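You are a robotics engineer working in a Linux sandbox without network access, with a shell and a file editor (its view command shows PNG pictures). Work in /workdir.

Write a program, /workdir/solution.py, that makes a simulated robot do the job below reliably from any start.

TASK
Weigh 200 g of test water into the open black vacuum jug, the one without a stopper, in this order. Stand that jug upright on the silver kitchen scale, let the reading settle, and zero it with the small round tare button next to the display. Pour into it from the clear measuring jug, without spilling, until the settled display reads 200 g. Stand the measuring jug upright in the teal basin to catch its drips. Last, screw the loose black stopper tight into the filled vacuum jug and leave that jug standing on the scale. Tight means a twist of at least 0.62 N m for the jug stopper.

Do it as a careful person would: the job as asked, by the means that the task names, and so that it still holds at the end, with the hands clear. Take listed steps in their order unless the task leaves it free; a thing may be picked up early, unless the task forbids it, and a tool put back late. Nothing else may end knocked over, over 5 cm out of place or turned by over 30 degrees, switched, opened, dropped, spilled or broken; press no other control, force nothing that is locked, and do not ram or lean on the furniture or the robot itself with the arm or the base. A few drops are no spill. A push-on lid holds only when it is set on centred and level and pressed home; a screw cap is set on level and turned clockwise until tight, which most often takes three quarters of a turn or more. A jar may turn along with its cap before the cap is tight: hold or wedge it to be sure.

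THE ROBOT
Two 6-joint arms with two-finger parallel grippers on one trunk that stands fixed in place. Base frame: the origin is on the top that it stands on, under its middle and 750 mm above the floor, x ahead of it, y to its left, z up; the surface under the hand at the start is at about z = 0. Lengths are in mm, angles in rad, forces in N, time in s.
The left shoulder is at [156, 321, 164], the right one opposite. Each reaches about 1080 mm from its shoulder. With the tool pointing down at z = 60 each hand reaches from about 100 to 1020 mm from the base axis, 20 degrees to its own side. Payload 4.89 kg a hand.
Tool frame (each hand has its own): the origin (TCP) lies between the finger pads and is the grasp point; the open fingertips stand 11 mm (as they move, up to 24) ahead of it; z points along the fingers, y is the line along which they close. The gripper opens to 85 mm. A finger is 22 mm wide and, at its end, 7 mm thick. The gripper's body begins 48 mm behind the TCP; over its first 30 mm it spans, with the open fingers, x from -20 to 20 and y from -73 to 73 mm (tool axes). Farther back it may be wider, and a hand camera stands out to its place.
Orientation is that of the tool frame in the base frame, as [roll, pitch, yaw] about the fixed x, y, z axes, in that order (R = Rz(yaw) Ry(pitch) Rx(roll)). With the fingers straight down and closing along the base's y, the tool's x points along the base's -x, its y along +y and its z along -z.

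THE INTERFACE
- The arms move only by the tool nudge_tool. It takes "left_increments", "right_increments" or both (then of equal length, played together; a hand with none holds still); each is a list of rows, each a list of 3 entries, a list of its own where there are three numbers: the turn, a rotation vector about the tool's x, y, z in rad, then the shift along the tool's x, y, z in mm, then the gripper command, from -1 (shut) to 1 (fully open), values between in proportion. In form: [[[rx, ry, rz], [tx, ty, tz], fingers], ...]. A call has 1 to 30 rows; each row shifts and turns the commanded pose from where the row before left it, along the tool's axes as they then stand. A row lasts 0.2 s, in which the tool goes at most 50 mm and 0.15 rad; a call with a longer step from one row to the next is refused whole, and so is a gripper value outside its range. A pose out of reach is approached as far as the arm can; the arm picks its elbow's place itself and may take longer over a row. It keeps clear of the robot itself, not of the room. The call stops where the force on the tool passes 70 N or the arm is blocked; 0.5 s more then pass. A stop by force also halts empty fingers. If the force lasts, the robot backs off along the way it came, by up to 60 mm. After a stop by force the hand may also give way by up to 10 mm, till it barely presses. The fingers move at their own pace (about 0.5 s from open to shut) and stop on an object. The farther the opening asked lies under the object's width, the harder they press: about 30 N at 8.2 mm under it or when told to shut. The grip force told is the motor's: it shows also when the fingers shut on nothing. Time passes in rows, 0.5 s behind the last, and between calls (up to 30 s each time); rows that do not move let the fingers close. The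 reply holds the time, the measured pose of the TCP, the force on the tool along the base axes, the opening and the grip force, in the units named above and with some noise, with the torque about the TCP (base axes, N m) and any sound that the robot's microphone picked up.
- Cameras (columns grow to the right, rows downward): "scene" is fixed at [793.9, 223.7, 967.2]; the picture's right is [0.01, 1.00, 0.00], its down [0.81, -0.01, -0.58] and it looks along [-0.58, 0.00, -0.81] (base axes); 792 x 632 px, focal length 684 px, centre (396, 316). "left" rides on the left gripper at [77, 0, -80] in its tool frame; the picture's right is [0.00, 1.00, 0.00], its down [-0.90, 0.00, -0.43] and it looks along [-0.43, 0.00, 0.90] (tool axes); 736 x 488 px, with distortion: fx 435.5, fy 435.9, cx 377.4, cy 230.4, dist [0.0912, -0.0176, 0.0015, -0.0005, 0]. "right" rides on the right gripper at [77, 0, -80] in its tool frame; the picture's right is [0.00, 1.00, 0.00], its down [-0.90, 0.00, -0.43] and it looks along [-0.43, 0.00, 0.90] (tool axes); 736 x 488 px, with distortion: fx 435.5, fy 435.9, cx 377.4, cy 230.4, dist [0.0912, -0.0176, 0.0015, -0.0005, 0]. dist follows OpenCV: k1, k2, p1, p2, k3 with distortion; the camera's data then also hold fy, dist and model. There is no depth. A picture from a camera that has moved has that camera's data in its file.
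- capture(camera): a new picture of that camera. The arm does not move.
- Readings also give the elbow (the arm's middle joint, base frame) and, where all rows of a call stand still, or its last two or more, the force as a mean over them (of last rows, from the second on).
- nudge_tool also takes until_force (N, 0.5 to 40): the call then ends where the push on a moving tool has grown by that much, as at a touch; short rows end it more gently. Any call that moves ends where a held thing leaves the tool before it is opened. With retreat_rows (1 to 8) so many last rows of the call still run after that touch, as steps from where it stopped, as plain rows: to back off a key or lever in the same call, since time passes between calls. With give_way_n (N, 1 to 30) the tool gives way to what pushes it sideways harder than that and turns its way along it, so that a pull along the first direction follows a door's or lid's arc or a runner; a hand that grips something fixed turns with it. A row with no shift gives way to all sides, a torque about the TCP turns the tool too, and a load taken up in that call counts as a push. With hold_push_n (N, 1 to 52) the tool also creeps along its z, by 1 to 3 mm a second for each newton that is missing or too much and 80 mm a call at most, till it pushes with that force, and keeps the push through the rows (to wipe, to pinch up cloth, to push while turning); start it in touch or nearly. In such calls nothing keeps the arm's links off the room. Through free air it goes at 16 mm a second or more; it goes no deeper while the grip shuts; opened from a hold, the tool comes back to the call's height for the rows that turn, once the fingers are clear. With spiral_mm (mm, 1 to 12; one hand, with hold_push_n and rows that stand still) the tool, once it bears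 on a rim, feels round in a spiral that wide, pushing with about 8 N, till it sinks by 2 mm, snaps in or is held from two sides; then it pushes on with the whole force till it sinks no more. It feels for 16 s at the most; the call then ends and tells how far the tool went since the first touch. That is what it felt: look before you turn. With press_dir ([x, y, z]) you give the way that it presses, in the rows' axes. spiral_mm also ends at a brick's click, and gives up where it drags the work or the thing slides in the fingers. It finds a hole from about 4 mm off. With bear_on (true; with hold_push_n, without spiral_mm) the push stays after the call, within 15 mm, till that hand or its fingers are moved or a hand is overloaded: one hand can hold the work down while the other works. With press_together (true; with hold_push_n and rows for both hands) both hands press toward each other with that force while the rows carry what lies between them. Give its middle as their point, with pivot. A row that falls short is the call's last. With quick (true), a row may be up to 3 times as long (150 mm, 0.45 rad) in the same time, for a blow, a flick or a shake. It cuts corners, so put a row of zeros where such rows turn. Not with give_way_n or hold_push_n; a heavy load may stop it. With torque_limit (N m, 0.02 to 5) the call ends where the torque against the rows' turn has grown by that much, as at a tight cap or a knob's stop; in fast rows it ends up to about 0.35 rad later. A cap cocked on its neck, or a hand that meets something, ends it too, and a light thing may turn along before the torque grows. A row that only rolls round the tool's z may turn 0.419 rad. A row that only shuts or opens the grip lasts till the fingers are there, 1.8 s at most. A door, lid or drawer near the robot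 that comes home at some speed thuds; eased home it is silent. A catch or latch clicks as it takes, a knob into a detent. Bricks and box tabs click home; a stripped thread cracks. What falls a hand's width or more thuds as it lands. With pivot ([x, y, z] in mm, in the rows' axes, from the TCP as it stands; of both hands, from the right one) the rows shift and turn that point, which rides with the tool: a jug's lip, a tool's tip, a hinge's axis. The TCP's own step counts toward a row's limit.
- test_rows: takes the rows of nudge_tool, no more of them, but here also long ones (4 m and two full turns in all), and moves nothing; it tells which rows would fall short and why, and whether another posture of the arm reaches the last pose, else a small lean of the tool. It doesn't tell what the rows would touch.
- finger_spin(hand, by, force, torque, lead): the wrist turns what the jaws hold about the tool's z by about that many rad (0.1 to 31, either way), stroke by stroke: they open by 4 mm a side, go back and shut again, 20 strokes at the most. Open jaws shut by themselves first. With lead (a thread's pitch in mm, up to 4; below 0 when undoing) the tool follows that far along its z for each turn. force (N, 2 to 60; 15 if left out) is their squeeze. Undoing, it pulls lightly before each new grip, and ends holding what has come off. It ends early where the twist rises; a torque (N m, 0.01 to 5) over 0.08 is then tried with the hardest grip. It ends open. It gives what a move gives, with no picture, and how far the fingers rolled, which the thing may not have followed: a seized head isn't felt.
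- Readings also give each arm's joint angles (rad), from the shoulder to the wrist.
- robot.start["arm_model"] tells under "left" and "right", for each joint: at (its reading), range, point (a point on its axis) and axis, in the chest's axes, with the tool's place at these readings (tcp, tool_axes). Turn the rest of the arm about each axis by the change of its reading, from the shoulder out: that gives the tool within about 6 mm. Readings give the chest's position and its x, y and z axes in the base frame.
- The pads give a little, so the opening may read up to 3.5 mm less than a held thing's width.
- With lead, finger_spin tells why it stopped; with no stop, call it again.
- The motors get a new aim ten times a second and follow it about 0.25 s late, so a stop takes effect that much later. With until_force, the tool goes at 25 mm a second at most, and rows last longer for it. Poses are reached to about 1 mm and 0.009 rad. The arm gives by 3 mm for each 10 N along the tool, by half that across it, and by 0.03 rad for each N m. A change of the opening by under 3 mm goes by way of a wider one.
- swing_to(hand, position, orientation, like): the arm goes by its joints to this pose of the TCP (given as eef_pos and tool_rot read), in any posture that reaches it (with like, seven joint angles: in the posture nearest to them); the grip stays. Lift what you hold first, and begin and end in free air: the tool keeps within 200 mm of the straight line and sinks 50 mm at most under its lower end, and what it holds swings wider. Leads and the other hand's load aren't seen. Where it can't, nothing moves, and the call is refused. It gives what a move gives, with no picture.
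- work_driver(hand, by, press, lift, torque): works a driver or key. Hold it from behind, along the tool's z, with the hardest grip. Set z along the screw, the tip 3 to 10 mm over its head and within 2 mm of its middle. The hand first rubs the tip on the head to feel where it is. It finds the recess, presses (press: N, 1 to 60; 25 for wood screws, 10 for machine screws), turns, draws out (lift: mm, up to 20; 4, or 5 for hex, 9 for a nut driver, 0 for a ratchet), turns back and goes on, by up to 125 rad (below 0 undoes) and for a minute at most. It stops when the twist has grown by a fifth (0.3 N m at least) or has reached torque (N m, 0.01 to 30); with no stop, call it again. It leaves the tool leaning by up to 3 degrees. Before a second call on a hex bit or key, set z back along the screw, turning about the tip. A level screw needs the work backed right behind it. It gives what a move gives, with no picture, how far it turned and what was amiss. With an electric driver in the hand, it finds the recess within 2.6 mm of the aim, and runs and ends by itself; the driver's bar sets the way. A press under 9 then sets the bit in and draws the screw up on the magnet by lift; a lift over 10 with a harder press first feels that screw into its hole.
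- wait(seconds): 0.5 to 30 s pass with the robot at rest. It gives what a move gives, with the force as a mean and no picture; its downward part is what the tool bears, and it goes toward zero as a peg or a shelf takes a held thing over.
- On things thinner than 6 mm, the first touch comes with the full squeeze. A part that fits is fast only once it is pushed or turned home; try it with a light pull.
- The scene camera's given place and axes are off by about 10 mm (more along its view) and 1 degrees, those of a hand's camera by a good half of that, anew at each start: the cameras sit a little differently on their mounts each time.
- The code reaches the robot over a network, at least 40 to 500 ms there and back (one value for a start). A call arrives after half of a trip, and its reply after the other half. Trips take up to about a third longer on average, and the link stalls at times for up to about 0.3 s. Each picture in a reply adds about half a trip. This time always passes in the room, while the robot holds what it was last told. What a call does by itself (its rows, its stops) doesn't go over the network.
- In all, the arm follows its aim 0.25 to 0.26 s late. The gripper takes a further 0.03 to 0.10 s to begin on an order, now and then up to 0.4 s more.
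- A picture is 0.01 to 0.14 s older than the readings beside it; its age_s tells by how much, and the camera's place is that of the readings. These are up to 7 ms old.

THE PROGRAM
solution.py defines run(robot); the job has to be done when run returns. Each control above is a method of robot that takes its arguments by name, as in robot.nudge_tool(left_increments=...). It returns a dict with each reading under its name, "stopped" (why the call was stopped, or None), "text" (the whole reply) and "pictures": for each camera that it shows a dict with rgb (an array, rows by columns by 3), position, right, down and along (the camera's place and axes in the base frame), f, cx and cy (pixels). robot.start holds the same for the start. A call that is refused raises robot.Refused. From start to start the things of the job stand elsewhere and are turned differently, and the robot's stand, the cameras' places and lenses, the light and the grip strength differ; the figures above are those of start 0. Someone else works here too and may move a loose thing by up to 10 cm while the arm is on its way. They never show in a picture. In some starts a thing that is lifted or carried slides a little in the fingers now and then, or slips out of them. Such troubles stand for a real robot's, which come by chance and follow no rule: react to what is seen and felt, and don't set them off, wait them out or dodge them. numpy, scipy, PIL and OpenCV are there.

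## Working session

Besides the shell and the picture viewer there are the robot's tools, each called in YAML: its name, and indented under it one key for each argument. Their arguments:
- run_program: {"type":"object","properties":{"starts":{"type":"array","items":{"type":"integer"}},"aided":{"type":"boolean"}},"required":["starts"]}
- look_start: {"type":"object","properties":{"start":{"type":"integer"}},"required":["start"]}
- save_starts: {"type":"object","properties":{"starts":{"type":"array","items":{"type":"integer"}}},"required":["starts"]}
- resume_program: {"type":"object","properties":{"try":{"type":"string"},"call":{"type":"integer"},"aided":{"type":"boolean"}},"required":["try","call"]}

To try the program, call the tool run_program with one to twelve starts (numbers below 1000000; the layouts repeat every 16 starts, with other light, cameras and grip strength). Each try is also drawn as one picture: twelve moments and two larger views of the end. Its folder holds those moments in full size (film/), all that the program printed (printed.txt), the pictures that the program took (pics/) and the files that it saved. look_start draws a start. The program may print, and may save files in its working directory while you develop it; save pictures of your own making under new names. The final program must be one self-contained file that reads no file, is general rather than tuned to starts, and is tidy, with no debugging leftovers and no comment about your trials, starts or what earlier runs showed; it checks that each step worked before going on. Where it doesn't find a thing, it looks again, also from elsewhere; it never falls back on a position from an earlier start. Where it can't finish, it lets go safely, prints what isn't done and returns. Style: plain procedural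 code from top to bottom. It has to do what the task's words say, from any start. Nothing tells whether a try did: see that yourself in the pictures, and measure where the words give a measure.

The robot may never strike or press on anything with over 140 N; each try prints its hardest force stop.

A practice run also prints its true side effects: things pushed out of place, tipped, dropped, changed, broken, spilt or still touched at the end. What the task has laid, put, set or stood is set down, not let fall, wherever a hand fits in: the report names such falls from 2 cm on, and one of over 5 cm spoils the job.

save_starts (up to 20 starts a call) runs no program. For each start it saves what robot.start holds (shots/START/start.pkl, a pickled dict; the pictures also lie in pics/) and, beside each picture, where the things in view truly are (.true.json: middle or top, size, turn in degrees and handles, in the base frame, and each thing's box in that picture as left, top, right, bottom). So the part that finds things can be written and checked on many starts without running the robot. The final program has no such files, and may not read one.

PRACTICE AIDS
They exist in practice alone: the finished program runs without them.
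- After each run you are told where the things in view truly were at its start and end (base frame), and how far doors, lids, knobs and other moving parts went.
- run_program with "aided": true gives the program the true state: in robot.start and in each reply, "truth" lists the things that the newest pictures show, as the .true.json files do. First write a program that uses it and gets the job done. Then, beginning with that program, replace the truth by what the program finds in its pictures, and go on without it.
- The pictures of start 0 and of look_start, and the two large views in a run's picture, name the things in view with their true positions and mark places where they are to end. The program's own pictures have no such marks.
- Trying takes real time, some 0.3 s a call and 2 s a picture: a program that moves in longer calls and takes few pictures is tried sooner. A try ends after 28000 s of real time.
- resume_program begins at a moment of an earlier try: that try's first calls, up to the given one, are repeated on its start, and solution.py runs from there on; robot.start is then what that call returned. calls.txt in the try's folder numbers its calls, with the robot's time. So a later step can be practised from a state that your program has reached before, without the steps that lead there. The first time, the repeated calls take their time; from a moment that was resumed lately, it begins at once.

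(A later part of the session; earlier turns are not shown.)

run_program:
  starts: [16,17,19,21,24,30]
  aided: true

```text
start 16: the program ran to its end; ended at 376 s after 214 calls; force stops 0; side effects: none; picture: runs/014_start16/film.png
truly, at the start (base frame, mm): vacuum jug middle [346.0, 396.0, 100.0], turned -179.0 degrees; kitchen scale pan top [258.0, 177.0, 18.0], turned -90.0 degrees; kitchen scale tare button middle [173.0, 125.0, 19.0], slid to -0.0 (shut 0.0, open 2.0); measuring jug middle [420.0, -88.0, 73.0], turned -90.0 degrees; basin top [460.0, 157.0, 4.0], turned -90.0 degrees; tester head middle [537.0, 580.0, 394.0], slid to 0.0 (shut 0.0, open 107.0); limit switch plunger middle [600.0, 525.0, 265.0], slid to -0.0 (shut 0.0, open 8.0)
truly, at the end (base frame, mm): vacuum jug middle [346.0, 396.0, 100.0], turned -178.0 degrees; kitchen scale pan top [258.0, 177.0, 18.0], turned -90.0 degrees; measuring jug middle [420.0, -88.0, 73.0], turned -90.0 degrees; basin top [460.0, 157.0, 4.0], turned -90.0 degrees; tester head middle [537.0, 580.0, 394.0], slid to 0.0 (shut 0.0, open 107.0); limit switch plunger middle [600.0, 525.0, 265.0], slid to -0.0 (shut 0.0, open 8.0); red main switch middle [579.0, -402.0, 81.0], turned to 90.0 degrees (shut 0.0, open 90.0)
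truly, parts that move: kitchen scale tare button slides from 0 (shut) to 2 (open) mm: -0 at the start, -0 to -0 on the way, -0 at the end; tester head slides from 0 (shut) to 107 (open) mm: 0 at the start, 0 to 0 on the way, 0 at the end; limit switch plunger slides from 0 (shut) to 8 (open) mm: -0 at the start, -0 to -0 on the way, -0 at the end; red main switch turns from 0 (shut) to 90 (open) degrees: 90 at the start, 90 to 90 on the way, 90 at the end; pressure screw turns from 0 (shut) to 180 (open) degrees: -0 at the start, -0 to -0 on the way, -0 at the end; yellow test button slides from 0 (shut) to 4 (open) mm: -0 at the start, -0 to -0 on the way, -0 at the end

start 17: the program ran to its end; ended at 748 s after 410 calls; force stops 0; side effects: measure is still touched; picture: runs/014_start17/film.png
truly, at the start (base frame, mm): vacuum jug middle [245.0, 401.0, 100.0], turned -83.0 degrees; kitchen scale pan top [194.0, 200.0, 18.0], turned -90.0 degrees; kitchen scale tare button middle [109.0, 148.0, 19.0], slid to -0.0 (shut 0.0, open 2.0); measuring jug middle [356.0, -65.0, 73.0], turned -90.0 degrees; basin top [396.0, 180.0, 4.0], turned -90.0 degrees; tester head middle [537.0, 730.0, 394.0], slid to 0.0 (shut 0.0, open 107.0); limit switch plunger middle [600.0, 675.0, 265.0], slid to -0.0 (shut 0.0, open 8.0)
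truly, at the end (base frame, mm): vacuum jug middle [216.0, 202.0, 118.0], turned -179.0 degrees; kitchen scale tare button middle [109.0, 148.0, 19.0], slid to -0.0 (shut 0.0, open 2.0); measuring jug middle [361.0, -137.0, 101.0], turned -91.0 degrees; basin top [398.0, 179.0, 4.0], turned -90.0 degrees; jug base middle [176.0, -100.0, 90.0], turned 78.0 degrees; pressure screw middle [176.0, -100.0, 81.0], turned to -0.0 degrees (shut 0.0, open 180.0); rubber stamp middle [536.0, -140.0, 39.0], turned -90.0 degrees; jug base middle [176.0, -100.0, 66.0], turned -88.0 degrees; jug base middle [176.0, -100.0, 42.0], turned -9.0 degrees; jug base middle [176.0, -100.0, 18.0], turned 135.0 degrees; ink pad middle [536.0, -30.0, 8.0], turned -90.0 degrees; jug stopper middle [186.0, 40.0, 16.0], turned -90.0 degrees; plastic basin middle [398.0, 179.0, 28.0], turned -90.0 degrees; batch card middle [536.0, 130.0, 0.0], turned -87.0 degrees
truly, parts that move: kitchen scale tare button slides from 0 (shut) to 2 (open) mm: -0 at the start, -0 to 1.6 on the way, -0 at the end; tester head slides from 0 (shut) to 107 (open) mm: 0 at the start, 0 to 0 on the way, 0 at the end; limit switch plunger slides from 0 (shut) to 8 (open) mm: -0 at the start, -0 to -0 on the way, -0 at the end; red main switch turns from 0 (shut) to 90 (open) degrees: 90 at the start, 90 to 90 on the way, 90 at the end; green start button slides from 0 (shut) to 4 (open) mm: -0 at the start, -0 to -0 on the way, -0 at the end; red stop button slides from 0 (shut) to 4 (open) mm: -0 at the start, -0 to -0 on the way, -0 at the end; belt speed dial turns from 0 (shut) to 90 (open) degrees: 0 at the start, 0 to 0 on the way, 0 at the end; pressure screw turns from 0 (shut) to 180 (open) degrees: -0 at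 the start, -0 to -0 on the way, -0 at the end

start 19: the program ran to its end; ended at 445 s after 203 calls; force stops 0; side effects: none; picture: runs/014_start19/film.png
truly, at the start (base frame, mm): vacuum jug middle [235.0, 332.0, 100.0], turned -75.0 degrees; kitchen scale pan top [192.0, 50.0, 18.0], turned -90.0 degrees; kitchen scale tare button middle [107.0, -2.0, 19.0], slid to -0.0 (shut 0.0, open 2.0); measuring jug middle [354.0, -215.0, 73.0], turned -90.0 degrees; basin top [401.0, 48.0, 4.0], turned 86.0 degrees; plastic basin middle [401.0, 48.0, 28.0], turned 86.0 degrees; tester head middle [537.0, 580.0, 394.0], slid to 0.0 (shut 0.0, open 107.0); batch card middle [534.0, -20.0, 0.0], turned -87.0 degrees
truly, at the end (base frame, mm): vacuum jug middle [234.0, 326.0, 100.0], turned -73.0 degrees; kitchen scale pan top [192.0, 50.0, 18.0], turned -90.0 degrees; kitchen scale tare button middle [107.0, -2.0, 19.0], slid to -0.0 (shut 0.0, open 2.0); measuring jug middle [354.0, -215.0, 73.0], turned -90.0 degrees; basin top [401.0, 48.0, 4.0], turned 86.0 degrees; red main switch middle [579.0, -402.0, 81.0], turned to 90.0 degrees (shut 0.0, open 90.0)
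truly, parts that move: kitchen scale tare button slides from 0 (shut) to 2 (open) mm: -0 at the start, -0 to -0 on the way, -0 at the end; tester head slides from 0 (shut) to 107 (open) mm: 0 at the start, 0 to 0 on the way, 0 at the end; red main switch turns from 0 (shut) to 90 (open) degrees: 90 at the start, 90 to 90 on the way, 90 at the end; pressure screw turns from 0 (shut) to 180 (open) degrees: 0 at the start, 0 to 0 on the way, 0 at the end

start 21: the program ran to its end; ended at 844 s after 341 calls; force stops 0; side effects: none; picture: runs/014_start21/film.png
truly, at the start (base frame, mm): vacuum jug middle [247.0, 326.0, 100.0], turned 39.0 degrees; kitchen scale pan top [258.0, 69.0, 18.0], turned -90.0 degrees; kitchen scale tare button middle [173.0, 17.0, 19.0], slid to -0.0 (shut 0.0, open 2.0); measuring jug middle [424.0, -180.0, 73.0], turned 111.0 degrees; basin top [460.0, 49.0, 4.0], turned -90.0 degrees; tester head middle [537.0, 530.0, 394.0], slid to 0.0 (shut 0.0, open 107.0); limit switch plunger middle [600.0, 475.0, 265.0], slid to -0.0 (shut 0.0, open 8.0); red main switch middle [579.0, -452.0, 81.0], turned to 90.0 degrees (shut 0.0, open 90.0); rubber stamp middle [600.0, -271.0, 39.0], turned -90.0 degrees; green start button middle [579.0, -508.0, 75.0], slid to -0.0 (shut 0.0, open 4.0); jug base middle [240.0, -231.0, 90.0], turned 78.0 degrees; pressure screw middle [240.0, -231.0, 81.0], turned to -0.0 degrees (shut 0.0, open 180.0); ink pad middle [600.0, -161.0, 8.0], turned -90.0 degrees
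truly, at the end (base frame, mm): vacuum jug middle [280.0, 74.0, 118.0], turned -179.0 degrees; kitchen scale tare button middle [173.0, 17.0, 19.0], slid to -0.0 (shut 0.0, open 2.0); measuring jug middle [414.0, -163.0, 73.0], turned 111.0 degrees; basin top [460.0, 49.0, 4.0], turned -90.0 degrees; tester head middle [537.0, 530.0, 394.0], slid to 0.0 (shut 0.0, open 107.0); limit switch plunger middle [600.0, 475.0, 265.0], slid to -0.0 (shut 0.0, open 8.0)
truly, parts that move: kitchen scale tare button slides from 0 (shut) to 2 (open) mm: -0 at the start, -0 to 1.7 on the way, -0 at the end; tester head slides from 0 (shut) to 107 (open) mm: 0 at the start, 0 to 0 on the way, 0 at the end; limit switch plunger slides from 0 (shut) to 8 (open) mm: -0 at the start, -0 to -0 on the way, -0 at the end; red main switch turns from 0 (shut) to 90 (open) degrees: 90 at the start, 90 to 90 on the way, 90 at the end; green start button slides from 0 (shut) to 4 (open) mm: -0 at the start, -0 to -0 on the way, -0 at the end; pressure screw turns from 0 (shut) to 180 (open) degrees: -0 at the start, -0 to -0 on the way, -0 at the end

start 24: the program ran to its end; ended at 438 s after 210 calls; force stops 0; side effects: none; picture: runs/014_start24/film.png
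truly, at the start (base frame, mm): vacuum jug middle [284.0, 340.0, 100.0], turned 107.0 degrees; kitchen scale pan top [218.0, 50.0, 18.0], turned -90.0 degrees; kitchen scale tare button middle [133.0, -2.0, 19.0], slid to -0.0 (shut 0.0, open 2.0); measuring jug middle [380.0, -215.0, 73.0], turned -90.0 degrees; basin top [420.0, 30.0, 4.0], turned -90.0 degrees; tester head middle [537.0, 580.0, 394.0], slid to 0.0 (shut 0.0, open 107.0); limit switch plunger middle [600.0, 526.0, 265.0], slid to -0.0 (shut 0.0, open 8.0); red main switch middle [579.0, -402.0, 81.0], turned to 90.0 degrees (shut 0.0, open 90.0); green start button middle [579.0, -458.0, 75.0], slid to -0.0 (shut 0.0, open 4.0); rubber stamp middle [560.0, -290.0, 39.0], turned -90.0 degrees; spray bottle trigger middle [383.0, -625.0, 225.0], turned to -0.0 degrees (shut 0.0, open 20.0); red stop button middle [579.0, -502.0, 75.0], slid to -0.0 (shut 0.0, open 4.0); ink pad middle [560.0, -180.0, 8.0], turned -90.0 degrees
truly, at the end (base frame, mm): vacuum jug middle [286.0, 352.0, 100.0], turned 107.0 degrees; kitchen scale pan top [218.0, 50.0, 18.0], turned -90.0 degrees; kitchen scale tare button middle [133.0, -2.0, 19.0], slid to -0.0 (shut 0.0, open 2.0); measuring jug middle [380.0, -215.0, 73.0], turned -90.0 degrees; basin top [420.0, 30.0, 4.0], turned -90.0 degrees; tester head middle [537.0, 580.0, 394.0], slid to 0.0 (shut 0.0, open 107.0); red main switch middle [579.0, -402.0, 81.0], turned to 90.0 degrees (shut 0.0, open 90.0)
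truly, parts that move: kitchen scale tare button slides from 0 (shut) to 2 (open) mm: -0 at the start, -0 to -0 on the way, -0 at the end; tester head slides from 0 (shut) to 107 (open) mm: 0 at the start, 0 to 0 on the way, 0 at the end; limit switch plunger slides from 0 (shut) to 8 (open) mm: -0 at the start, -0 to -0 on the way, -0 at the end; red main switch turns from 0 (shut) to 90 (open) degrees: 90 at the start, 90 to 90 on the way, 90 at the end; green start button slides from 0 (shut) to 4 (open) mm: -0 at the start, -0 to -0 on the way, -0 at the end; spray bottle trigger turns from 0 (shut) to 20 (open) degrees: -0 at the start, -0 to -0 on the way, -0 at the end; red stop button slides from 0 (shut) to 4 (open) mm: -0 at the start, -0 to -0 on the way, -0 at the end; pressure screw turns from 0 (shut) to 180 (open) degrees: -0 at the start, -0 to -0 on the way, -0 at the end

start 30: the program ran to its end; ended at 812 s after 487 calls; force stops 1, the hardest at 70 N; side effects: none; picture: runs/014_start30/film.png
truly, at the start (base frame, mm): vacuum jug middle [375.0, 176.0, 100.0], turned 152.0 degrees; kitchen scale pan top [230.0, -50.0, 18.0], turned -90.0 degrees; kitchen scale tare button middle [145.0, -102.0, 19.0], slid to -0.0 (shut 0.0, open 2.0); measuring jug middle [392.0, -315.0, 73.0], turned -90.0 degrees; basin top [432.0, -70.0, 4.0], turned -90.0 degrees; tester head middle [537.0, 480.0, 394.0], slid to 0.0 (shut 0.0, open 107.0); red main switch middle [579.0, -502.0, 81.0], turned to 90.0 degrees (shut 0.0, open 90.0); rubber stamp middle [572.0, -390.0, 39.0], turned -90.0 degrees; ink pad middle [572.0, -280.0, 8.0], turned -90.0 degrees
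truly, at the end (base frame, mm): vacuum jug middle [261.0, -35.0, 118.0], turned 174.0 degrees; kitchen scale tare button middle [145.0, -102.0, 19.0], slid to -0.0 (shut 0.0, open 2.0); measuring jug middle [412.0, -310.0, 73.0], turned -22.0 degrees; basin top [432.0, -70.0, 4.0], turned -90.0 degrees
truly, parts that move: kitchen scale tare button slides from 0 (shut) to 2 (open) mm: -0 at the start, -0 to 1.6 on the way, -0 at the end; tester head slides from 0 (shut) to 107 (open) mm: 0 at the start, 0 to 0 on the way, 0 at the end; red main switch turns from 0 (shut) to 90 (open) degrees: 90 at the start, 90 to 90 on the way, 90 at the end; pressure screw turns from 0 (shut) to 180 (open) degrees: -0 at the start, -0 to -0 on the way, -0 at the end; green start button slides from 0 (shut) to 4 (open) mm: -0 at the start, -0 to -0 on the way, -0 at the end
```

```bash
cd /workdir; awk 'NR%6==1' /tmp/mon.txt | head -20; for s in 16 19; do echo "=== $s"; grep -v ' trim ' runs/014_start$s/log.txt | head -40 | cut -c1-220; done
```

```text
21:58:19 1 319
22:01:19 19 1129
22:04:20 19 1190
22:07:20 19 1192
22:10:20 10 816
22:13:20 10 823
22:16:22 10 771
22:19:23 10 780
22:22:23 4 468
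=== 16
16 36s calib right 4 [-8.59 -4.45  9.36] [-0.63  0.01  1.25]
30 65s calib left 4 [ 5.83 -1.41  7.18] [-4.96  1.6  -1.44]
30 65s place jug locate<survey 8 None [327.2 396.1   0.    2.8] q 0.48 err [0.2 0.4 0.  1.8] 
30 65s place measure locate<survey 8 None [419.5 -72.3   0.  -89.8] q 0.45 err [-0.5  0.7  0.   0.2] 
30 65s place basin locate<survey 8 None [460.  156.8   0.    0. ] q 0.79 err [ 0.  -0.2  0.   0. ] 
30 65s place stopper locate<survey 8 None [249.7  17.4   0.    0. ] q 0.52  
30 65s place stack locate<survey 8 None [ 240.6 -122.7    0.     0. ] q 0.60 err [0.6 0.3 0.  0. ] 
30 65s place scale locate<survey 8 None [172.7 124.7   0.    0. ] q 0.71 err [-0.3 -0.3  0.   0. ] 
37 96s place scale locate<find<stand_jug_on_scale 2 130.0 [172.3 124.7   0.   -0.1] q 0.76 err [-0.7 -0.3  0.  -0.1] 
43 106s place jug locate<find<stand_jug_on_scale 2 130.0 [327.1 395.5   0.    2.8] q 0.45 err [ 0.1 -0.2  0.   1.8] 
46 113s place jug locate<confirm<stand_jug_on_scale 1 15.0 [328.3 395.9   0.    0.9] q 0.38 err [ 1.3  0.2  0.  -0.1] 
56 126s shut left grip<stand_jug_on_scale 77.8 [-0.5 -2.7  2.8]
58 129s weight left 4.52
61 134s place scale locate<confirm<stand_jug_on_scale 1 15.0 [173.4 123.8   0.    0.5] q 0.07 err [ 0.4 -1.2  0.   0.5] LOW
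Trying to stand the vacuum jug on the scale: the scale is no longer where it was.
71 150s touch left set_down<clear_hands [328.1 396.  201.4] short by [-0.23  0.12 12.9 ] [ 0.  -0.9 -3.5]
82 169s place scale locate<find<stand_jug_on_scale 2 130.0 [172.4 124.6   0.   -0.2] q 0.76 err [-0.6 -0.4  0.  -0.2] 
88 178s place jug locate<find<stand_jug_on_scale 2 130.0 [327.5 395.2   0.    3. ] q 0.45 err [ 0.5 -0.2  0.   1. ] 
91 185s place jug locate<confirm<stand_jug_on_scale 1 15.0 [328.6 395.4   0.    1.5] q 0.39 err [ 1.6  0.   0.  -0.5] 
99 196s shut left grip<stand_jug_on_scale 78.2 [-1.1 -2.   2.8]
101 200s weight left 4.56
104 204s place scale locate<confirm<stand_jug_on_scale 1 15.0 [173.7 123.5   0.    0.7] q 0.07 err [ 0.7 -1.5  0.   0.7] LOW
Trying to stand the vacuum jug on the scale: the scale is no longer where it was.
114 221s touch left set_down<clear_hands [329.3 396.  201.5] short by [ 0.69  0.63 13.  ] [-0.7  0.  -2.5]
125 239s place scale locate<find<stand_jug_on_scale 2 130.0 [172.4 124.6   0.   -0.2] q 0.76 err [-0.6 -0.4  0.  -0.2] 
131 248s place jug locate<find<stand_jug_on_scale 2 130.0 [328.4 395.8   0.    3.2] q 0.45 err [ 0.3 -0.5  0.   1.2] 
134 255s place jug locate<confirm<stand_jug_on_scale 1 15.0 [329.6 395.9   0.    1.7] q 0.37 err [ 1.6 -0.4  0.  -0.3] 
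147 270s shut left grip<stand_jug_on_scale 77.9 [-0.7 -2.5  3.6]
149 274s weight left 4.31
152 278s place scale locate<confirm<stand_jug_on_scale 1 15.0 [170.1 125.7   0.   -1. ] q 0.07 err [-2.9  0.7  0.  -1. ] LOW
Trying to stand the vacuum jug on the scale: the scale is no longer where it was.
165 297s touch left set_down<clear_hands [329.4 395.1 207.2] short by [-0.2  -0.83 18.7 ] [-0.9  0.2 -2.5]
176 315s place scale locate<find<stand_jug_on_scale 2 130.0 [172.3 124.6   0.   -0.1] q 0.76 err [-0.7 -0.4  0.  -0.1] 
182 324s place jug locate<find<stand_jug_on_scale 2 130.0 [327.1 395.7   0.    3.3] q 0.45 err [ 0.  -0.6  0.   1.3] 
185 331s place jug locate<confirm<stand_jug_on_scale 1 15.0 [328.5 395.9   0.    1.9] q 0.37 err [ 1.5 -0.4  0.  -0.1] 
195 343s shut left grip<stand_jug_on_scale 78.0 [ 0.4 -1.6  2. ]
197 347s weight left 4.65
200 352s place scale locate<confirm<stand_jug_on_scale 1 15.0 [174.3 123.6   0.    0.9] q 0.07 err [ 1.3 -1.4  0.   0.9] LOW
Trying to stand the vacuum jug on the scale: the scale is no longer where it was.
210 368s touch left set_down<clear_hands [328.4 396.  201.6] short by [-0.14  0.08 13.1 ] [-0.6  0.2 -2.9]
=== 19
16 40s calib right 4 [-3.09 -0.1   7.58] [-3.88  3.74  2.59]
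30 73s calib left 4 [ 1.29  1.78 -6.46] [-3.34  2.08  1.78]
30 73s place jug locate<survey 8 None [239.6 312.9   0.  104.2] q 0.49 err [-0.3 -0.7  0.  -0.8] 
30 73s place measure locate<survey 8 None [ 353.9 -199.7    0.   -90. ] q 0.53 err [-0.1  0.3  0.  -0. ] 
30 73s place basin locate<survey 8 None [400.7  47.5   0.    0. ] q 0.74 err [-0.3 -0.5  0.   0. ] 
30 73s place stopper locate<survey 8 None [ 183.9 -109.8    0.     0. ] q 0.54 err [-0.1  0.2  0.   0. ] 
30 73s place stack locate<survey 8 None [ 178.7 -249.     0.     0. ] q 0.62 err [1.7 0.  0.  0. ] 
30 73s place scale locate<survey 8 None [106.7  -2.2   0.   -0.2] q 0.77 err [-0.3 -0.2  0.  -0.2] 
37 108s place scale locate<find<stand_jug_on_scale 2 130.0 [106.4  -3.2   0.   -0.2] q 0.75 err [-0.6 -1.2  0.  -0.2] 
43 119s place jug locate<find<stand_jug_on_scale 2 130.0 [239.9 313.7   0.  103.7] q 0.43 err [-0.   0.   0.  -1.3] 
46 127s place jug locate<confirm<stand_jug_on_scale 1 15.0 [239.7 313.2   0.  104.9] q 0.40 err [-0.2 -0.5  0.  -0.1] 
55 140s shut left grip<stand_jug_on_scale 78.2 [-2.3 -0.4  3.5]
57 144s weight left 4.63
60 151s place scale locate<confirm<stand_jug_on_scale 1 15.0 [107.   -3.    0.   -0.1] q 0.38 err [ 0.  -1.   0.  -0.1] LOW
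Trying to stand the vacuum jug on the scale: the scale is no longer where it was.
69 171s touch left set_down<clear_hands [239.5 312.3 206.8] short by [-0.19 -0.86 18.3 ] [ 0.6 -0.9 -3.2]
80 196s place scale locate<find<stand_jug_on_scale 2 130.0 [106.2  -3.1   0.   -0.2] q 0.74 err [-0.8 -1.1  0.  -0.2] 
86 206s place jug locate<find<stand_jug_on_scale 2 130.0 [239.  312.2   0.  104.2] q 0.44 err [-0.3 -0.6  0.  -1.8] 
89 215s place jug locate<confirm<stand_jug_on_scale 1 15.0 [239.1 312.6   0.  105.7] q 0.39 err [-0.1 -0.1  0.  -0.3] 
97 227s shut left grip<stand_jug_on_scale 78.2 [-1.4  1.2  3.3]
99 231s weight left 4.65
102 238s place scale locate<confirm<stand_jug_on_scale 1 15.0 [106.9  -3.1   0.   -0.2] q 0.37 err [-0.1 -1.1  0.  -0.2] LOW
Trying to stand the vacuum jug on the scale: the scale is no longer where it was.
111 258s touch left set_down<clear_hands [238.7 312.9 206. ] short by [-0.42  0.26 17.5 ] [ 0.6 -0.3 -3.7]
122 282s place scale locate<find<stand_jug_on_scale 2 130.0 [106.2  -3.2   0.   -0.2] q 0.76 err [-0.8 -1.2  0.  -0.2] 
128 293s place jug locate<find<stand_jug_on_scale 2 130.0 [239.  311.2   0.  104.4] q 0.44 err [-0.2 -0.5  0.  -1.6] 
131 301s place jug locate<confirm<stand_jug_on_scale 1 15.0 [238.9 311.1   0.  105.2] q 0.40 err [-0.3 -0.6  0.  -0.8] 
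139 313s shut left grip<stand_jug_on_scale 78.1 [-1.9 -0.3  3. ]
141 317s weight left 4.52
144 324s place scale locate<confirm<stand_jug_on_scale 1 15.0 [107.3  -3.    0.    0. ] q 0.40 err [ 0.3 -1.   0.   0. ] LOW
Trying to stand the vacuum jug on the scale: the scale is no longer where it was.
155 347s touch left set_down<clear_hands [239.1 310.8 201.4] short by [ 0.21 -0.34 12.9 ] [-0.5 -0.3 -3. ]
166 371s place scale locate<find<stand_jug_on_scale 2 130.0 [106.3  -3.2   0.   -0.2] q 0.75 err [-0.7 -1.2  0.  -0.2] 
172 382s place jug locate<find<stand_jug_on_scale 2 130.0 [238.7 308.7   0.  104.6] q 0.43 err [-0.5 -0.1  0.  -1.4] 
175 389s place jug locate<confirm<stand_jug_on_scale 1 15.0 [238.7 308.6   0.  105.9] q 0.40 err [-0.5 -0.2  0.  -0.1] 
183 401s shut left grip<stand_jug_on_scale 77.8 [0.6 0.3 0.4]
185 405s weight left 4.49
188 412s place scale locate<confirm<stand_jug_on_scale 1 15.0 [107.4  -3.1   0.   -0.1] q 0.39 err [ 0.4 -1.1  0.  -0.1] LOW
Trying to stand the vacuum jug on the scale: the scale is no longer where it was.
199 436s touch left set_down<clear_hands [239.1 308.1 201.7] short by [ 0.4  -0.47 13.2 ] [ 0.3 -0.9 -3.7]
```

```bash
cd /workdir && for s in 24 17 21 30; do echo "=== $s"; grep -E 'Trying|Not done|withdraw|Trace|Error|LOW|STOP' runs/014_start$s/log.txt | head -14 | cut -c1-220; done
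```

```text
=== 24
59 145s place scale locate<confirm<stand_jug_on_scale 1 15.0 [136.6  -1.7   0.    0.2] q 0.12 err [3.6 0.3 0.  0.2] LOW
Trying to stand the vacuum jug on the scale: the scale is no longer where it was.
106 235s place scale locate<confirm<stand_jug_on_scale 1 15.0 [132.2  -1.9   0.    0.6] q 0.13 err [-0.8  0.1  0.   0.6] LOW
Trying to stand the vacuum jug on the scale: the scale is no longer where it was.
150 322s place scale locate<confirm<stand_jug_on_scale 1 15.0 [132.3  -2.    0.    0.6] q 0.13 err [-0.7  0.   0.   0.6] LOW
Trying to stand the vacuum jug on the scale: the scale is no longer where it was.
192 405s place scale locate<confirm<stand_jug_on_scale 1 15.0 [132.   -1.6   0.    0.1] q 0.13 err [-1.   0.4  0.   0.1] LOW
Trying to stand the vacuum jug on the scale: the scale is no longer where it was.
Not done: stand the vacuum jug on the scale; zero the scale; pour 200 g of water; stand the measuring jug in the basin; set the stopper into the vacuum jug; screw the stopper tight.
=== 17
59 143s place scale locate<confirm<stand_jug_on_scale 1 15.0 [111.8 147.1   0.   -0. ] q 0.11 err [ 2.8 -0.9  0.  -0. ] LOW
Trying to stand the vacuum jug on the scale: the scale is no longer where it was.
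Trying to stand the vacuum jug on the scale: the vacuum jug has been moved.
218 411s    STOP follow<go<move stopped in row 11 (right hand): the held thing left the tool; the commanded pose is now the measured one
Trying to pour 200 g of water: the right arm was stopped on its way (stopped in row 11 (right hand): the held thing left the tool; the commanded pose is now the measured one).
270 503s place jug locate<confirm<pour 1 15.0 [200.8 197.2  18.    7.4] q 0.25 err [ 3.8 -4.4  0.   6.4] LOW
Trying to pour 200 g of water: the vacuum jug is no longer where it was.
332 611s place jug locate<confirm<pour 1 15.0 [198.6 201.5  18.    3.5] q 0.26 err [ 1.6 -0.1  0.   2.5] LOW
Trying to pour 200 g of water: the vacuum jug is no longer where it was.
398 723s place jug locate<confirm<pour 1 15.0 [199.8 198.   18.    8.1] q 0.26 err [ 2.8 -3.7  0.   7.1] LOW
Trying to pour 200 g of water: the vacuum jug is no longer where it was.
The right hand could not withdraw: the measuring jug did not come to stand where it should.
Not done: pour 200 g of water; stand the measuring jug in the basin; set the stopper into the vacuum jug; screw the stopper tight.
=== 21
143 353s place jug locate<confirm<pour 1 15.0 [259.4  75.2  18.    6.1] q 0.25 err [-1.6  1.5  0.   5.1] LOW
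Trying to pour 200 g of water: the vacuum jug is no longer where it was.
The right hand could not withdraw: the measuring jug did not come to stand where it should.
203 498s place jug locate<confirm<pour 1 15.0 [260.2  74.4  18.    6.5] q 0.26 err [-0.8  0.7  0.   5.5] LOW
Trying to pour 200 g of water: the vacuum jug is no longer where it was.
Trying to pour 200 g of water: the measuring jug does not lie in the fingers as it should.
The right hand could not withdraw: the measuring jug did not come to stand where it should.
322 788s place jug locate<confirm<pour 1 15.0 [262.   71.9  18.    6.6] q 0.24 err [ 1.  -1.7  0.   5.6] LOW
Trying to pour 200 g of water: the vacuum jug is no longer where it was.
Not done: pour 200 g of water; stand the measuring jug in the basin; set the stopper into the vacuum jug; screw the stopper tight.
=== 30
57 130s place scale locate<confirm<stand_jug_on_scale 1 15.0 [ 145.2 -100.9    0.    -0.2] q 0.44 err [ 0.2  1.1  0.  -0.2] LOW
Trying to stand the vacuum jug on the scale: the scale is no longer where it was.
98 201s place scale locate<confirm<stand_jug_on_scale 1 15.0 [ 145.7 -100.8    0.     0. ] q 0.45 err [0.7 1.2 0.  0. ] LOW
Trying to stand the vacuum jug on the scale: the scale is no longer where it was.
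145 276s place scale locate<confirm<stand_jug_on_scale 1 15.0 [ 145.6 -100.8    0.    -0.1] q 0.45 err [ 0.6  1.2  0.  -0.1] LOW
Trying to stand the vacuum jug on the scale: the scale is no longer where it was.
204 371s    STOP follow<go<move stopped in row 9 (left hand): the force on the tool passed its limit at 70 N (the readings are from after the stop); the commanded pose is now the measured one
Trying to zero the scale: the left arm was stopped on its way (stopped in row 9 (left hand): the force on the tool passed its limit at 70 N (the readings are from after the stop); the commanded pose is now the measured o
Trying to pour 200 g of water: the fingers did not get hold of the measuring jug.
352 583s place jug locate<confirm<pour 1 15.0 [242.2 -31.7  18.   13.3] q 0.26 err [ 0.1  1.3  0.  19.3] LOW
Trying to pour 200 g of water: the vacuum jug is no longer where it was.
411 680s place jug locate<confirm<pour 1 15.0 [219.2 -24.6  18.    1.4] q 0.14 err [-22.9   8.4   0.    7.4] LOW
Trying to pour 200 g of water: the vacuum jug is no longer where it was.
472 780s place jug locate<confirm<pour 1 15.0 [242.6 -32.3  18.   20.6] q 0.25 err [ 0.5  0.7  0.  26.6] LOW
```

```bash
cd /workdir && sed -n '9,400p' runs/014_start30/log.txt | awk '$1+0>140 || $1+0==0' | head -95 | sed 's/<stand_jug_on_scale//; s/locate<//' | cut -c1-170
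```

```text
Trying to stand the vacuum jug on the scale: the scale is no longer where it was.
Trying to stand the vacuum jug on the scale: the scale is no longer where it was.
142 270s weight left 4.47
145 276s place scale confirm 1 15.0 [ 145.6 -100.8    0.    -0.1] q 0.45 err [ 0.6  1.2  0.  -0.1] LOW
Trying to stand the vacuum jug on the scale: the scale is no longer where it was.
153 289s trim set_down<clear_hands 3 [-0.86  0.68  0.6 ] [0.04 0.58 0.3 ]
155 293s touch left set_down<clear_hands [362.1 189.9 201.1] short by [ 0.04 -0.02 12.6 ] [-0.9  0.7 -3.5]
166 311s place scale find 2 130.0 [ 144.5 -101.     0.    -0.2] q 0.77 err [-0.5  1.   0.  -0.2] 
172 320s place jug find 2 130.0 [364.5 198.1   0.  -28. ] q 0.48 err [1.1 0.9 0.  1. ] 
175 330s place jug confirm 1 15.0 [365.4 197.9   0.  -29.5] q 0.41 err [ 2.   0.7  0.  -0.5] 
178 333s trim stand_jug_on_scale 3 [0.08 0.6  0.8 ] [ 0.17 -0.28 -0.5 ]
180 337s trim close_in 1 [-0.53  0.52 -0.4 ] [-0.23  0.52 -0.3 ]
181 338s shut left grip 78.1 [-2.1 -1.9  2.7]
183 342s weight left 4.55
186 347s place scale confirm 1 15.0 [ 146.1 -100.7    0.     0.1] q 0.46 err [1.1 1.3 0.  0.1] 
187 348s trim set_down 1 [-0.19  0.05 -0.6 ] [-0.19  0.05 -0.6 ]
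189 351s touch left set_down [234.6 -46.6 219. ] short by [-0.09 -0.25 12.5 ] [ 0.1  0.1 -2.6]
193 355s place jug confirm 1 15.0 [235.3 -52.7  18.    0.2] q 0.43 err [ 1.3  1.6  0.  -0.8] 
196 360s place scale face_display<zero_scale 1 130.0 [ 144.6 -100.9    0.    -0.3] q 0.57 err [-0.4  1.1  0.  -0.3] 
197 360s grams 464 tilt 0.00 real 0.00 [0.02, 0.09, -0.06]
199 362s grams 464 tilt 0.00 real 0.00 [0.1, 0.17, 0.01]
201 364s grams 464 tilt 0.00 real 0.00 [-0.05, -0.06, 0.09]
202 365s shut left zero_scale 0.0 [ 0.2 -0.1  0.5]
202 365s    room zero_scale 60 11
204 371s    STOP follow<go<move stopped in row 9 (left hand): the force on the tool passed its limit at 70 N (the readings are from after the stop); the commanded pose is
Trying to zero the scale: the left arm was stopped on its way (stopped in row 9 (left hand): the force on the tool passed its limit at 70 N (the readings are from after t
215 393s place scale face_display<zero_scale 1 130.0 [ 144.8 -100.7    0.    -0.3] q 0.55 err [-0.2  1.3  0.  -0.3] 
216 393s grams 464 tilt 0.00 real 0.00 [-0.1, 0.22, 0.18]
218 395s grams 464 tilt 0.00 real 0.00 [-0.15, 0.06, -0.24]
220 397s grams 464 tilt 0.00 real 0.00 [0.07, 0.07, 0.19]
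221 398s shut left zero_scale 0.0 [-0.1  0.2 -0.3]
221 398s    room zero_scale 60 11
225 408s place scale confirm<zero_scale 1 15.0 [ 145.5 -101.2    0.     0. ] q 0.51 err [0.5 0.8 0.  0. ] 
230 414s trim zero_scale 5 [51.36  5.7  54.75] [ 0.02 -0.38  0.15]
232 417s trim close_in<zero_scale 1 [0.19 0.32 0.26] [-0.01  0.42  0.46]
234 419s     ['heard: click'] follow<feel<zero_scale
234 421s touch left zero_scale [ 145.3 -101.1   43.5] short by [-0.57 -1.53  8.01] [ 0.9 -0.6  2.9]
239 428s place scale face_display<zero_scale 1 130.0 [ 144.7 -101.     0.    -0.2] q 0.60 err [-0.3  1.   0.  -0.2] 
240 428s grams 0 tilt 0.00 real 0.00 [-0.06, 0.02, -0.01]
242 430s grams 0 tilt 0.00 real 0.00 [0.03, -0.01, 0.13]
244 431s grams 0 tilt 0.00 real 0.00 [-0.07, -0.13, 0.16]
252 442s place measure find<find_measure 2 130.0 [ 390.2 -299.3    0.   -89.9] q 0.54 err [-1.8  0.7  0.   0.1] 
255 450s place measure confirm<turn_measure 1 15.0 [ 391.7 -299.     0.   -89.9] q 0.34 err [-0.3  1.   0.   0.1] 
258 454s trim turn_measure<pour 3 [ 1.8  -0.74 -0.7 ] [ 0.18 -0.59  0.4 ]
262 459s trim close_in<turn_measure<pour 3 [-0.52  0.31  0.4 ] [ 0.38 -0.19 -0.5 ]
263 460s shut right grip<turn_measure<pour 22.1 [-1.3  0.4  1.4]
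270 474s place scale face_display<pour 1 130.0 [ 144.9 -100.9    0.    -0.2] q 0.62 err [-0.1  1.1  0.  -0.2] 
271 474s grams 0 tilt 0.00 real 0.00 [0.22, 0.04, -0.3]
273 476s grams 0 tilt 0.00 real 0.00 [-0.12, 0.09, 0.05]
275 477s grams 0 tilt 0.00 real 0.00 [-0.02, -0.19, -0.02]
275 477s    room travel<take_measure<pour 14 2
278 480s place measure confirm<take_measure 1 15.0 [ 391.9 -297.8    0.   -20.9] q 0.35 err [-1.1  0.8  0.   0.1] 
284 487s trim take_measure<pour 6 [-53.63  18.37  15.46] [-53.11  19.16  15.46]
291 494s trim close_in<take_measure<pour 6 [-19.35   6.25  67.07] [-19.35   6.25  67.07]
293 495s place measure confirm<take_measure 1 15.0 [ 392.  -297.7    0.   -20.9] q 0.35 err [-1.   0.9  0.   0.1] 
296 500s shut right grip<take_measure<pour 0.0 [0.3 0.3 0.1]
Trying to pour 200 g of water: the fingers did not get hold of the measuring jug.
314 529s place measure find<find_measure 2 130.0 [ 391.7 -298.1    0.   -20.5] q 0.51 err [-1.3  0.5  0.   0.5] 
317 536s place scale face_display<pour 1 130.0 [ 144.5 -100.5    0.    -0.4] q 0.57 err [-0.5  1.5  0.  -0.4] 
318 536s grams 0 tilt 0.00 real 0.00 [0.08, -0.04, 0.07]
320 538s grams 0 tilt 0.00 real 0.00 [-0.2, 0.08, 0.01]
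322 540s grams 0 tilt 0.00 real 0.00 [0.09, -0.08, -0.15]
325 546s place measure confirm<take_measure 1 15.0 [ 392.8 -298.2    0.   -20.4] q 0.50 err [-0.2  0.5  0.   0.6] 
331 551s trim take_measure<pour 6 [-0.42 -0.09  0.56] [-0.44 -0.22 -0.44]
335 557s trim close_in<take_measure<pour 3 [-0.28 -0.34 -1.13] [ 0.02 -0.54  0.37]
337 559s place measure confirm<take_measure 1 15.0 [ 392.2 -297.8    0.   -20.8] q 0.46 err [-0.8  0.9  0.   0.2] 
340 563s shut right grip<take_measure<pour 21.4 [3.6 0.  2.9]
342 567s weight right 5.45
344 568s load measure take_measure<pour change 13.8 w 21.4 err [-2.4  1.9 14.3] tilt 0.2 true 0
345 572s    room travel<pour 14 2
348 580s load measure pour change 10.6 w 21.4 err [0.6 4.5 3.7] tilt 21.1 true 20
350 582s place scale confirm<pour 1 15.0 [ 144.7 -100.5    0.    -0.2] q 0.56 err [-0.3  1.5  0.  -0.2] 
352 583s place jug confirm<pour 1 15.0 [242.2 -31.7  18.   13.3] q 0.26 err [ 0.1  1.3  0.  19.3] LOW
Trying to pour 200 g of water: the vacuum jug is no longer where it was.
358 594s    room travel<clear_hands 14 12
361 605s trim set_down<clear_hands 1 [-0.36 -0.3  -0.15] [-0.36 -0.3  -0.05]
363 608s touch right set_down<clear_hands [ 469.  -328.8  123.2] short by [ 0.14 -0.8  18.25] [ 0.3  0.1 -2.8]
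375 626s place measure find<find_measure 2 130.0 [ 392.1 -300.1    0.   -20.5] q 0.51 err [-1.9  0.5  0.   0.5] 
378 633s place scale face_display<pour 1 130.0 [ 144.5 -100.8    0.    -0.2] q 0.57 err [-0.5  1.2  0.  -0.2] 
379 633s grams 0 tilt 0.00 real 0.00 [0.12, -0.17, -0.25]
381 635s grams 0 tilt 0.00 real 0.00 [0.04, -0.01, -0.08]
383 637s grams 0 tilt 0.00 real 0.00 [0.03, -0.26, -0.21]
386 642s place measure confirm<take_measure 1 15.0 [ 393.5 -300.3    0.   -20.2] q 0.50 err [-0.5  0.4  0.   0.8] 
389 645s trim take_measure<pour 3 [-0.24  0.87 -0.44] [ 0.01  0.01 -0.24]
393 651s trim close_in<take_measure<pour 3 [-0.37 -0.77 -0.33] [ 0.23  0.23 -0.33]
395 652s place measure confirm<take_measure 1 15.0 [ 393.8 -300.1    0.   -21.3] q 0.46 err [-0.2  0.6  0.  -0.3] 
398 657s shut right grip<take_measure<pour 21.5 [ 4.3 -2.3  4.9]
400 661s weight right 5.51
402 662s load measure take_measure<pour change 6.3 w 21.2 err [-2.6  1.9 -1.7] tilt 0.5 true 0
403 665s    room travel<pour 14 5
407 676s load measure pour change 0.7 w 21.2 err [ 1.3  2.8 -3.2] tilt 20.0 true 20
409 678s place scale confirm<pour 1 15.0 [ 144.5 -100.8    0.    -0.2] q 0.57 err [-0.5  1.2  0.  -0.2] 
411 680s place jug confirm<pour 1 15.0 [219.2 -24.6  18.    1.4] q 0.14 err [-22.9   8.4   0.    7.4] LOW
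Trying to pour 200 g of water: the vacuum jug is no longer where it was.
417 691s    room travel<clear_hands 14 12
```

```bash
cd /workdir && cat dev/data.py dev/vis.py; ls runs/014_start30/*.pkl | head -60 | xargs -n1 basename | tr '\n' ' '
```

```text
import pickle,glob,cv2,numpy as np,os
from types import SimpleNamespace
def shot(f):
    d=pickle.load(open(f,'rb')); d['rgb']=cv2.imdecode(d['rgb'],1) if d['rgb'].ndim<3 else d['rgb']; d['file']=f
    return SimpleNamespace(**d)
def shots(run,pat='s*'):
    return [shot(f) for f in sorted(glob.glob(f'/workdir/runs/{run}/{pat}.pkl'))]
def sheet(imgs,cols,scale,labels=None,out='/workdir/dev/a.png'):
    T=[]
    for k,im in enumerate(imgs):
        if im.ndim==2: im=np.dstack([im]*3)
        im=cv2.resize(np.ascontiguousarray(np.clip(im,0,255).astype(np.uint8)),None,fx=scale,fy=scale,interpolation=cv2.INTER_AREA if scale<1 else cv2.INTER_CUBIC)
        if labels: cv2.putText(im,labels[k],(3,12),0,0.42,(255,255,0),1,cv2.LINE_AA)
        T.append(im)
    h=max(t.shape[0] for t in T); w=max(t.shape[1] for t in T)
    S=np.zeros((h*((len(T)+cols-1)//cols),w*cols,3),np.uint8)
    for k,t in enumerate(T): S[k//cols*h:k//cols*h+t.shape[0],k%cols*w:k%cols*w+t.shape[1]]=t
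    cv2.imwrite(out,S[...,::-1])
if __name__=='__main__':
    import sys
    S=[s for a in sys.argv[3:] for s in shots(*a.split('/'))]
    sheet([s.rgb for s in S],int(sys.argv[1]),float(sys.argv[2]),[s.file.split('/')[-2][4:]+' '+os.path.basename(s.file)[:-4] for s in S])
import sys; sys.path.insert(0,'/workdir/dev')
from data import *
import data,time
DEBUG=False
exec(open('/workdir/src/a_motion.py').read()); exec(open('/workdir/src/b_vision.py').read())
np.set_printoptions(precision=2,suppress=True,linewidth=200)
def load(run,pat='s*'):
    S=data.shots(run,pat)
    for s in S:
        if not hasattr(s,'given'):
            import json
            J=[j for j in sorted(glob.glob(f'/workdir/runs/{run}/pics/*.json')) if 'true' not in j and '/000_' not in j]
            s.given=given_pose(json.load(open(J[sorted(glob.glob(f'/workdir/runs/{run}/s*.pkl')).index(s.file)])))
        s.edges=None
        if not hasattr(s,'v2'): s.places['scale']=s.places['scale']+(-85,-52,0,0)
    return S
def draw(s,name,pose,im=None,col=(255,0,0)):
    im=s.rgb.copy() if im is None else im
    L=outline(name,seen_from(pose,camera(s)[0])); c,r,i=project(s,carried(pose,L[:,:3]))
    for x,y in zip(c[i],r[i]): cv2.circle(im,(int(round(x)),int(round(y))),1,col,-1)
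    return im
def err(p,t,name):
    d=p-t; d[3]=np.degrees(wrap(d[3])) if name in('jug','measure','scale') else 0; return d[[0,1,3]]
def setup(run,fresh=False):
    f=f'/workdir/runs/{run}/calib.pk'
    bot.correction={h:(np.zeros(3),np.eye(3)) for h in REST}; bot.places={}; bot.mount={}
    for h in REST:
        S=load(run,f's0[0-3]*_{h[0]}_survey'); bot.mount[h]=S[0].mount
        if fresh or not os.path.exists(f): calibrate(h,S)
    if fresh or not os.path.exists(f): pickle.dump(bot.correction,open(f,'wb'))
    bot.correction=pickle.load(open(f,'rb'))
s005_r_overview_survey.pkl s008_r_overview_survey.pkl s011_r_overview_survey.pkl s015_r_overview_survey.pkl s019_l_overview_survey.pkl s022_l_overview_survey.pkl s025_l_overview_survey.pkl s029_l_overview_survey.pkl s034_l_find_scale.pkl s037_l_find_scale.pkl s040_l_find_jug.pkl s043_l_find_jug.pkl s046_l_confirm_jug.pkl s057_l_confirm_scale.pkl s073_l_find_scale.pkl s076_l_find_scale.pkl s079_l_find_jug.pkl s082_l_find_jug.pkl s085_l_confirm_jug.pkl s098_l_confirm_scale.pkl s116_l_find_scale.pkl s119_l_find_scale.pkl s122_l_find_jug.pkl s125_l_find_jug.pkl s128_l_confirm_jug.pkl s145_l_confirm_scale.pkl s163_l_find_scale.pkl s166_l_find_scale.pkl s169_l_find_jug.pkl s172_l_find_jug.pkl s175_l_confirm_jug.pkl s186_l_confirm_scale.pkl s193_l_confirm_jug.pkl s196_l_face_display_zero_scale.pkl s197_l_grams_shown_settled_grams.pkl s199_l_grams_shown_settled_grams.pkl s201_l_grams_shown_settled_grams.pkl s215_l_face_display_zero_scale.pkl s216_l_grams_shown_settled_grams.pkl s218_l_grams_shown_settled_grams.pkl s220_l_grams_shown_settled_grams.pkl s225_l_confirm_scale.pkl s239_l_face_display_zero_scale.pkl s240_l_grams_shown_settled_grams.pkl s242_l_grams_shown_settled_grams.pkl s244_l_grams_shown_settled_grams.pkl s249_r_find_measure.pkl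 s252_r_find_measure.pkl s255_r_confirm_measure.pkl s270_l_face_display_pour.pkl s271_l_grams_shown_settled_grams.pkl s273_l_grams_shown_settled_grams.pkl s275_l_grams_shown_settled_grams.pkl s278_r_confirm_measure.pkl s293_r_confirm_measure.pkl s311_r_find_measure.pkl s314_r_find_measure.pkl s317_l_face_display_pour.pkl s318_l_grams_shown_settled_grams.pkl s320_l_grams_shown_settled_grams.pkl 
```

```bash
cd /workdir && python3 dev/data.py 4 0.5 014_start30/s196* 014_start30/s225* 014_start30/s255* 014_start30/s278* 014_start30/s293* 014_start30/s325* 014_start30/s344* 014_start30/s348* 014_start30/s352* 014_start30/s186* 014_start16/s061* 014_start19/s060* ; sed -n '202,232p;262,296p' runs/014_start30/calls.txt | tr '\n' ';'
```

```text
202 365.2 s nudge_tool;203 371.3 s nudge_tool;204 373.7 s nudge_tool;205 374.7 s wait;206 376.1 s nudge_tool;207 377.7 s nudge_tool;208 378.9 s nudge_tool;209 384.1 s nudge_tool;210 385.2 s wait;211 386.2 s nudge_tool;212 387.0 s nudge_tool;213 392.0 s nudge_tool;214 393.2 s wait;215 393.3 s capture;216 393.6 s capture;217 395.1 s wait;218 395.1 s capture;219 396.6 s wait;220 396.6 s capture;221 398.3 s nudge_tool;222 404.1 s nudge_tool;223 406.9 s nudge_tool;224 408.1 s wait;225 408.2 s capture;226 409.4 s wait;227 411.2 s nudge_tool;228 412.2 s wait;229 413.0 s nudge_tool;230 414.1 s wait;231 415.9 s nudge_tool;232 417.0 s wait;262 458.7 s wait;263 459.9 s nudge_tool;264 466.5 s nudge_tool;265 468.2 s nudge_tool;266 469.6 s nudge_tool;267 471.2 s nudge_tool;268 472.4 s nudge_tool;269 473.7 s wait;270 473.8 s capture;271 474.1 s capture;272 475.5 s wait;273 475.6 s capture;274 477.1 s wait;275 477.2 s capture;276 478.8 s nudge_tool;277 480.1 s wait;278 480.1 s capture;279 481.6 s wait;280 482.7 s nudge_tool;281 483.8 s wait;282 485.0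 s nudge_tool;283 486.0 s wait;284 487.0 s nudge_tool;285 487.8 s nudge_tool;286 488.9 s wait;287 489.8 s nudge_tool;288 490.9 s wait;289 491.9 s nudge_tool;290 492.9 s wait;291 493.9 s nudge_tool;292 495.2 s wait;293 495.3 s capture;294 496.8 s nudge_tool;295 497.9 s nudge_tool;296 499.5 s nudge_tool;
```

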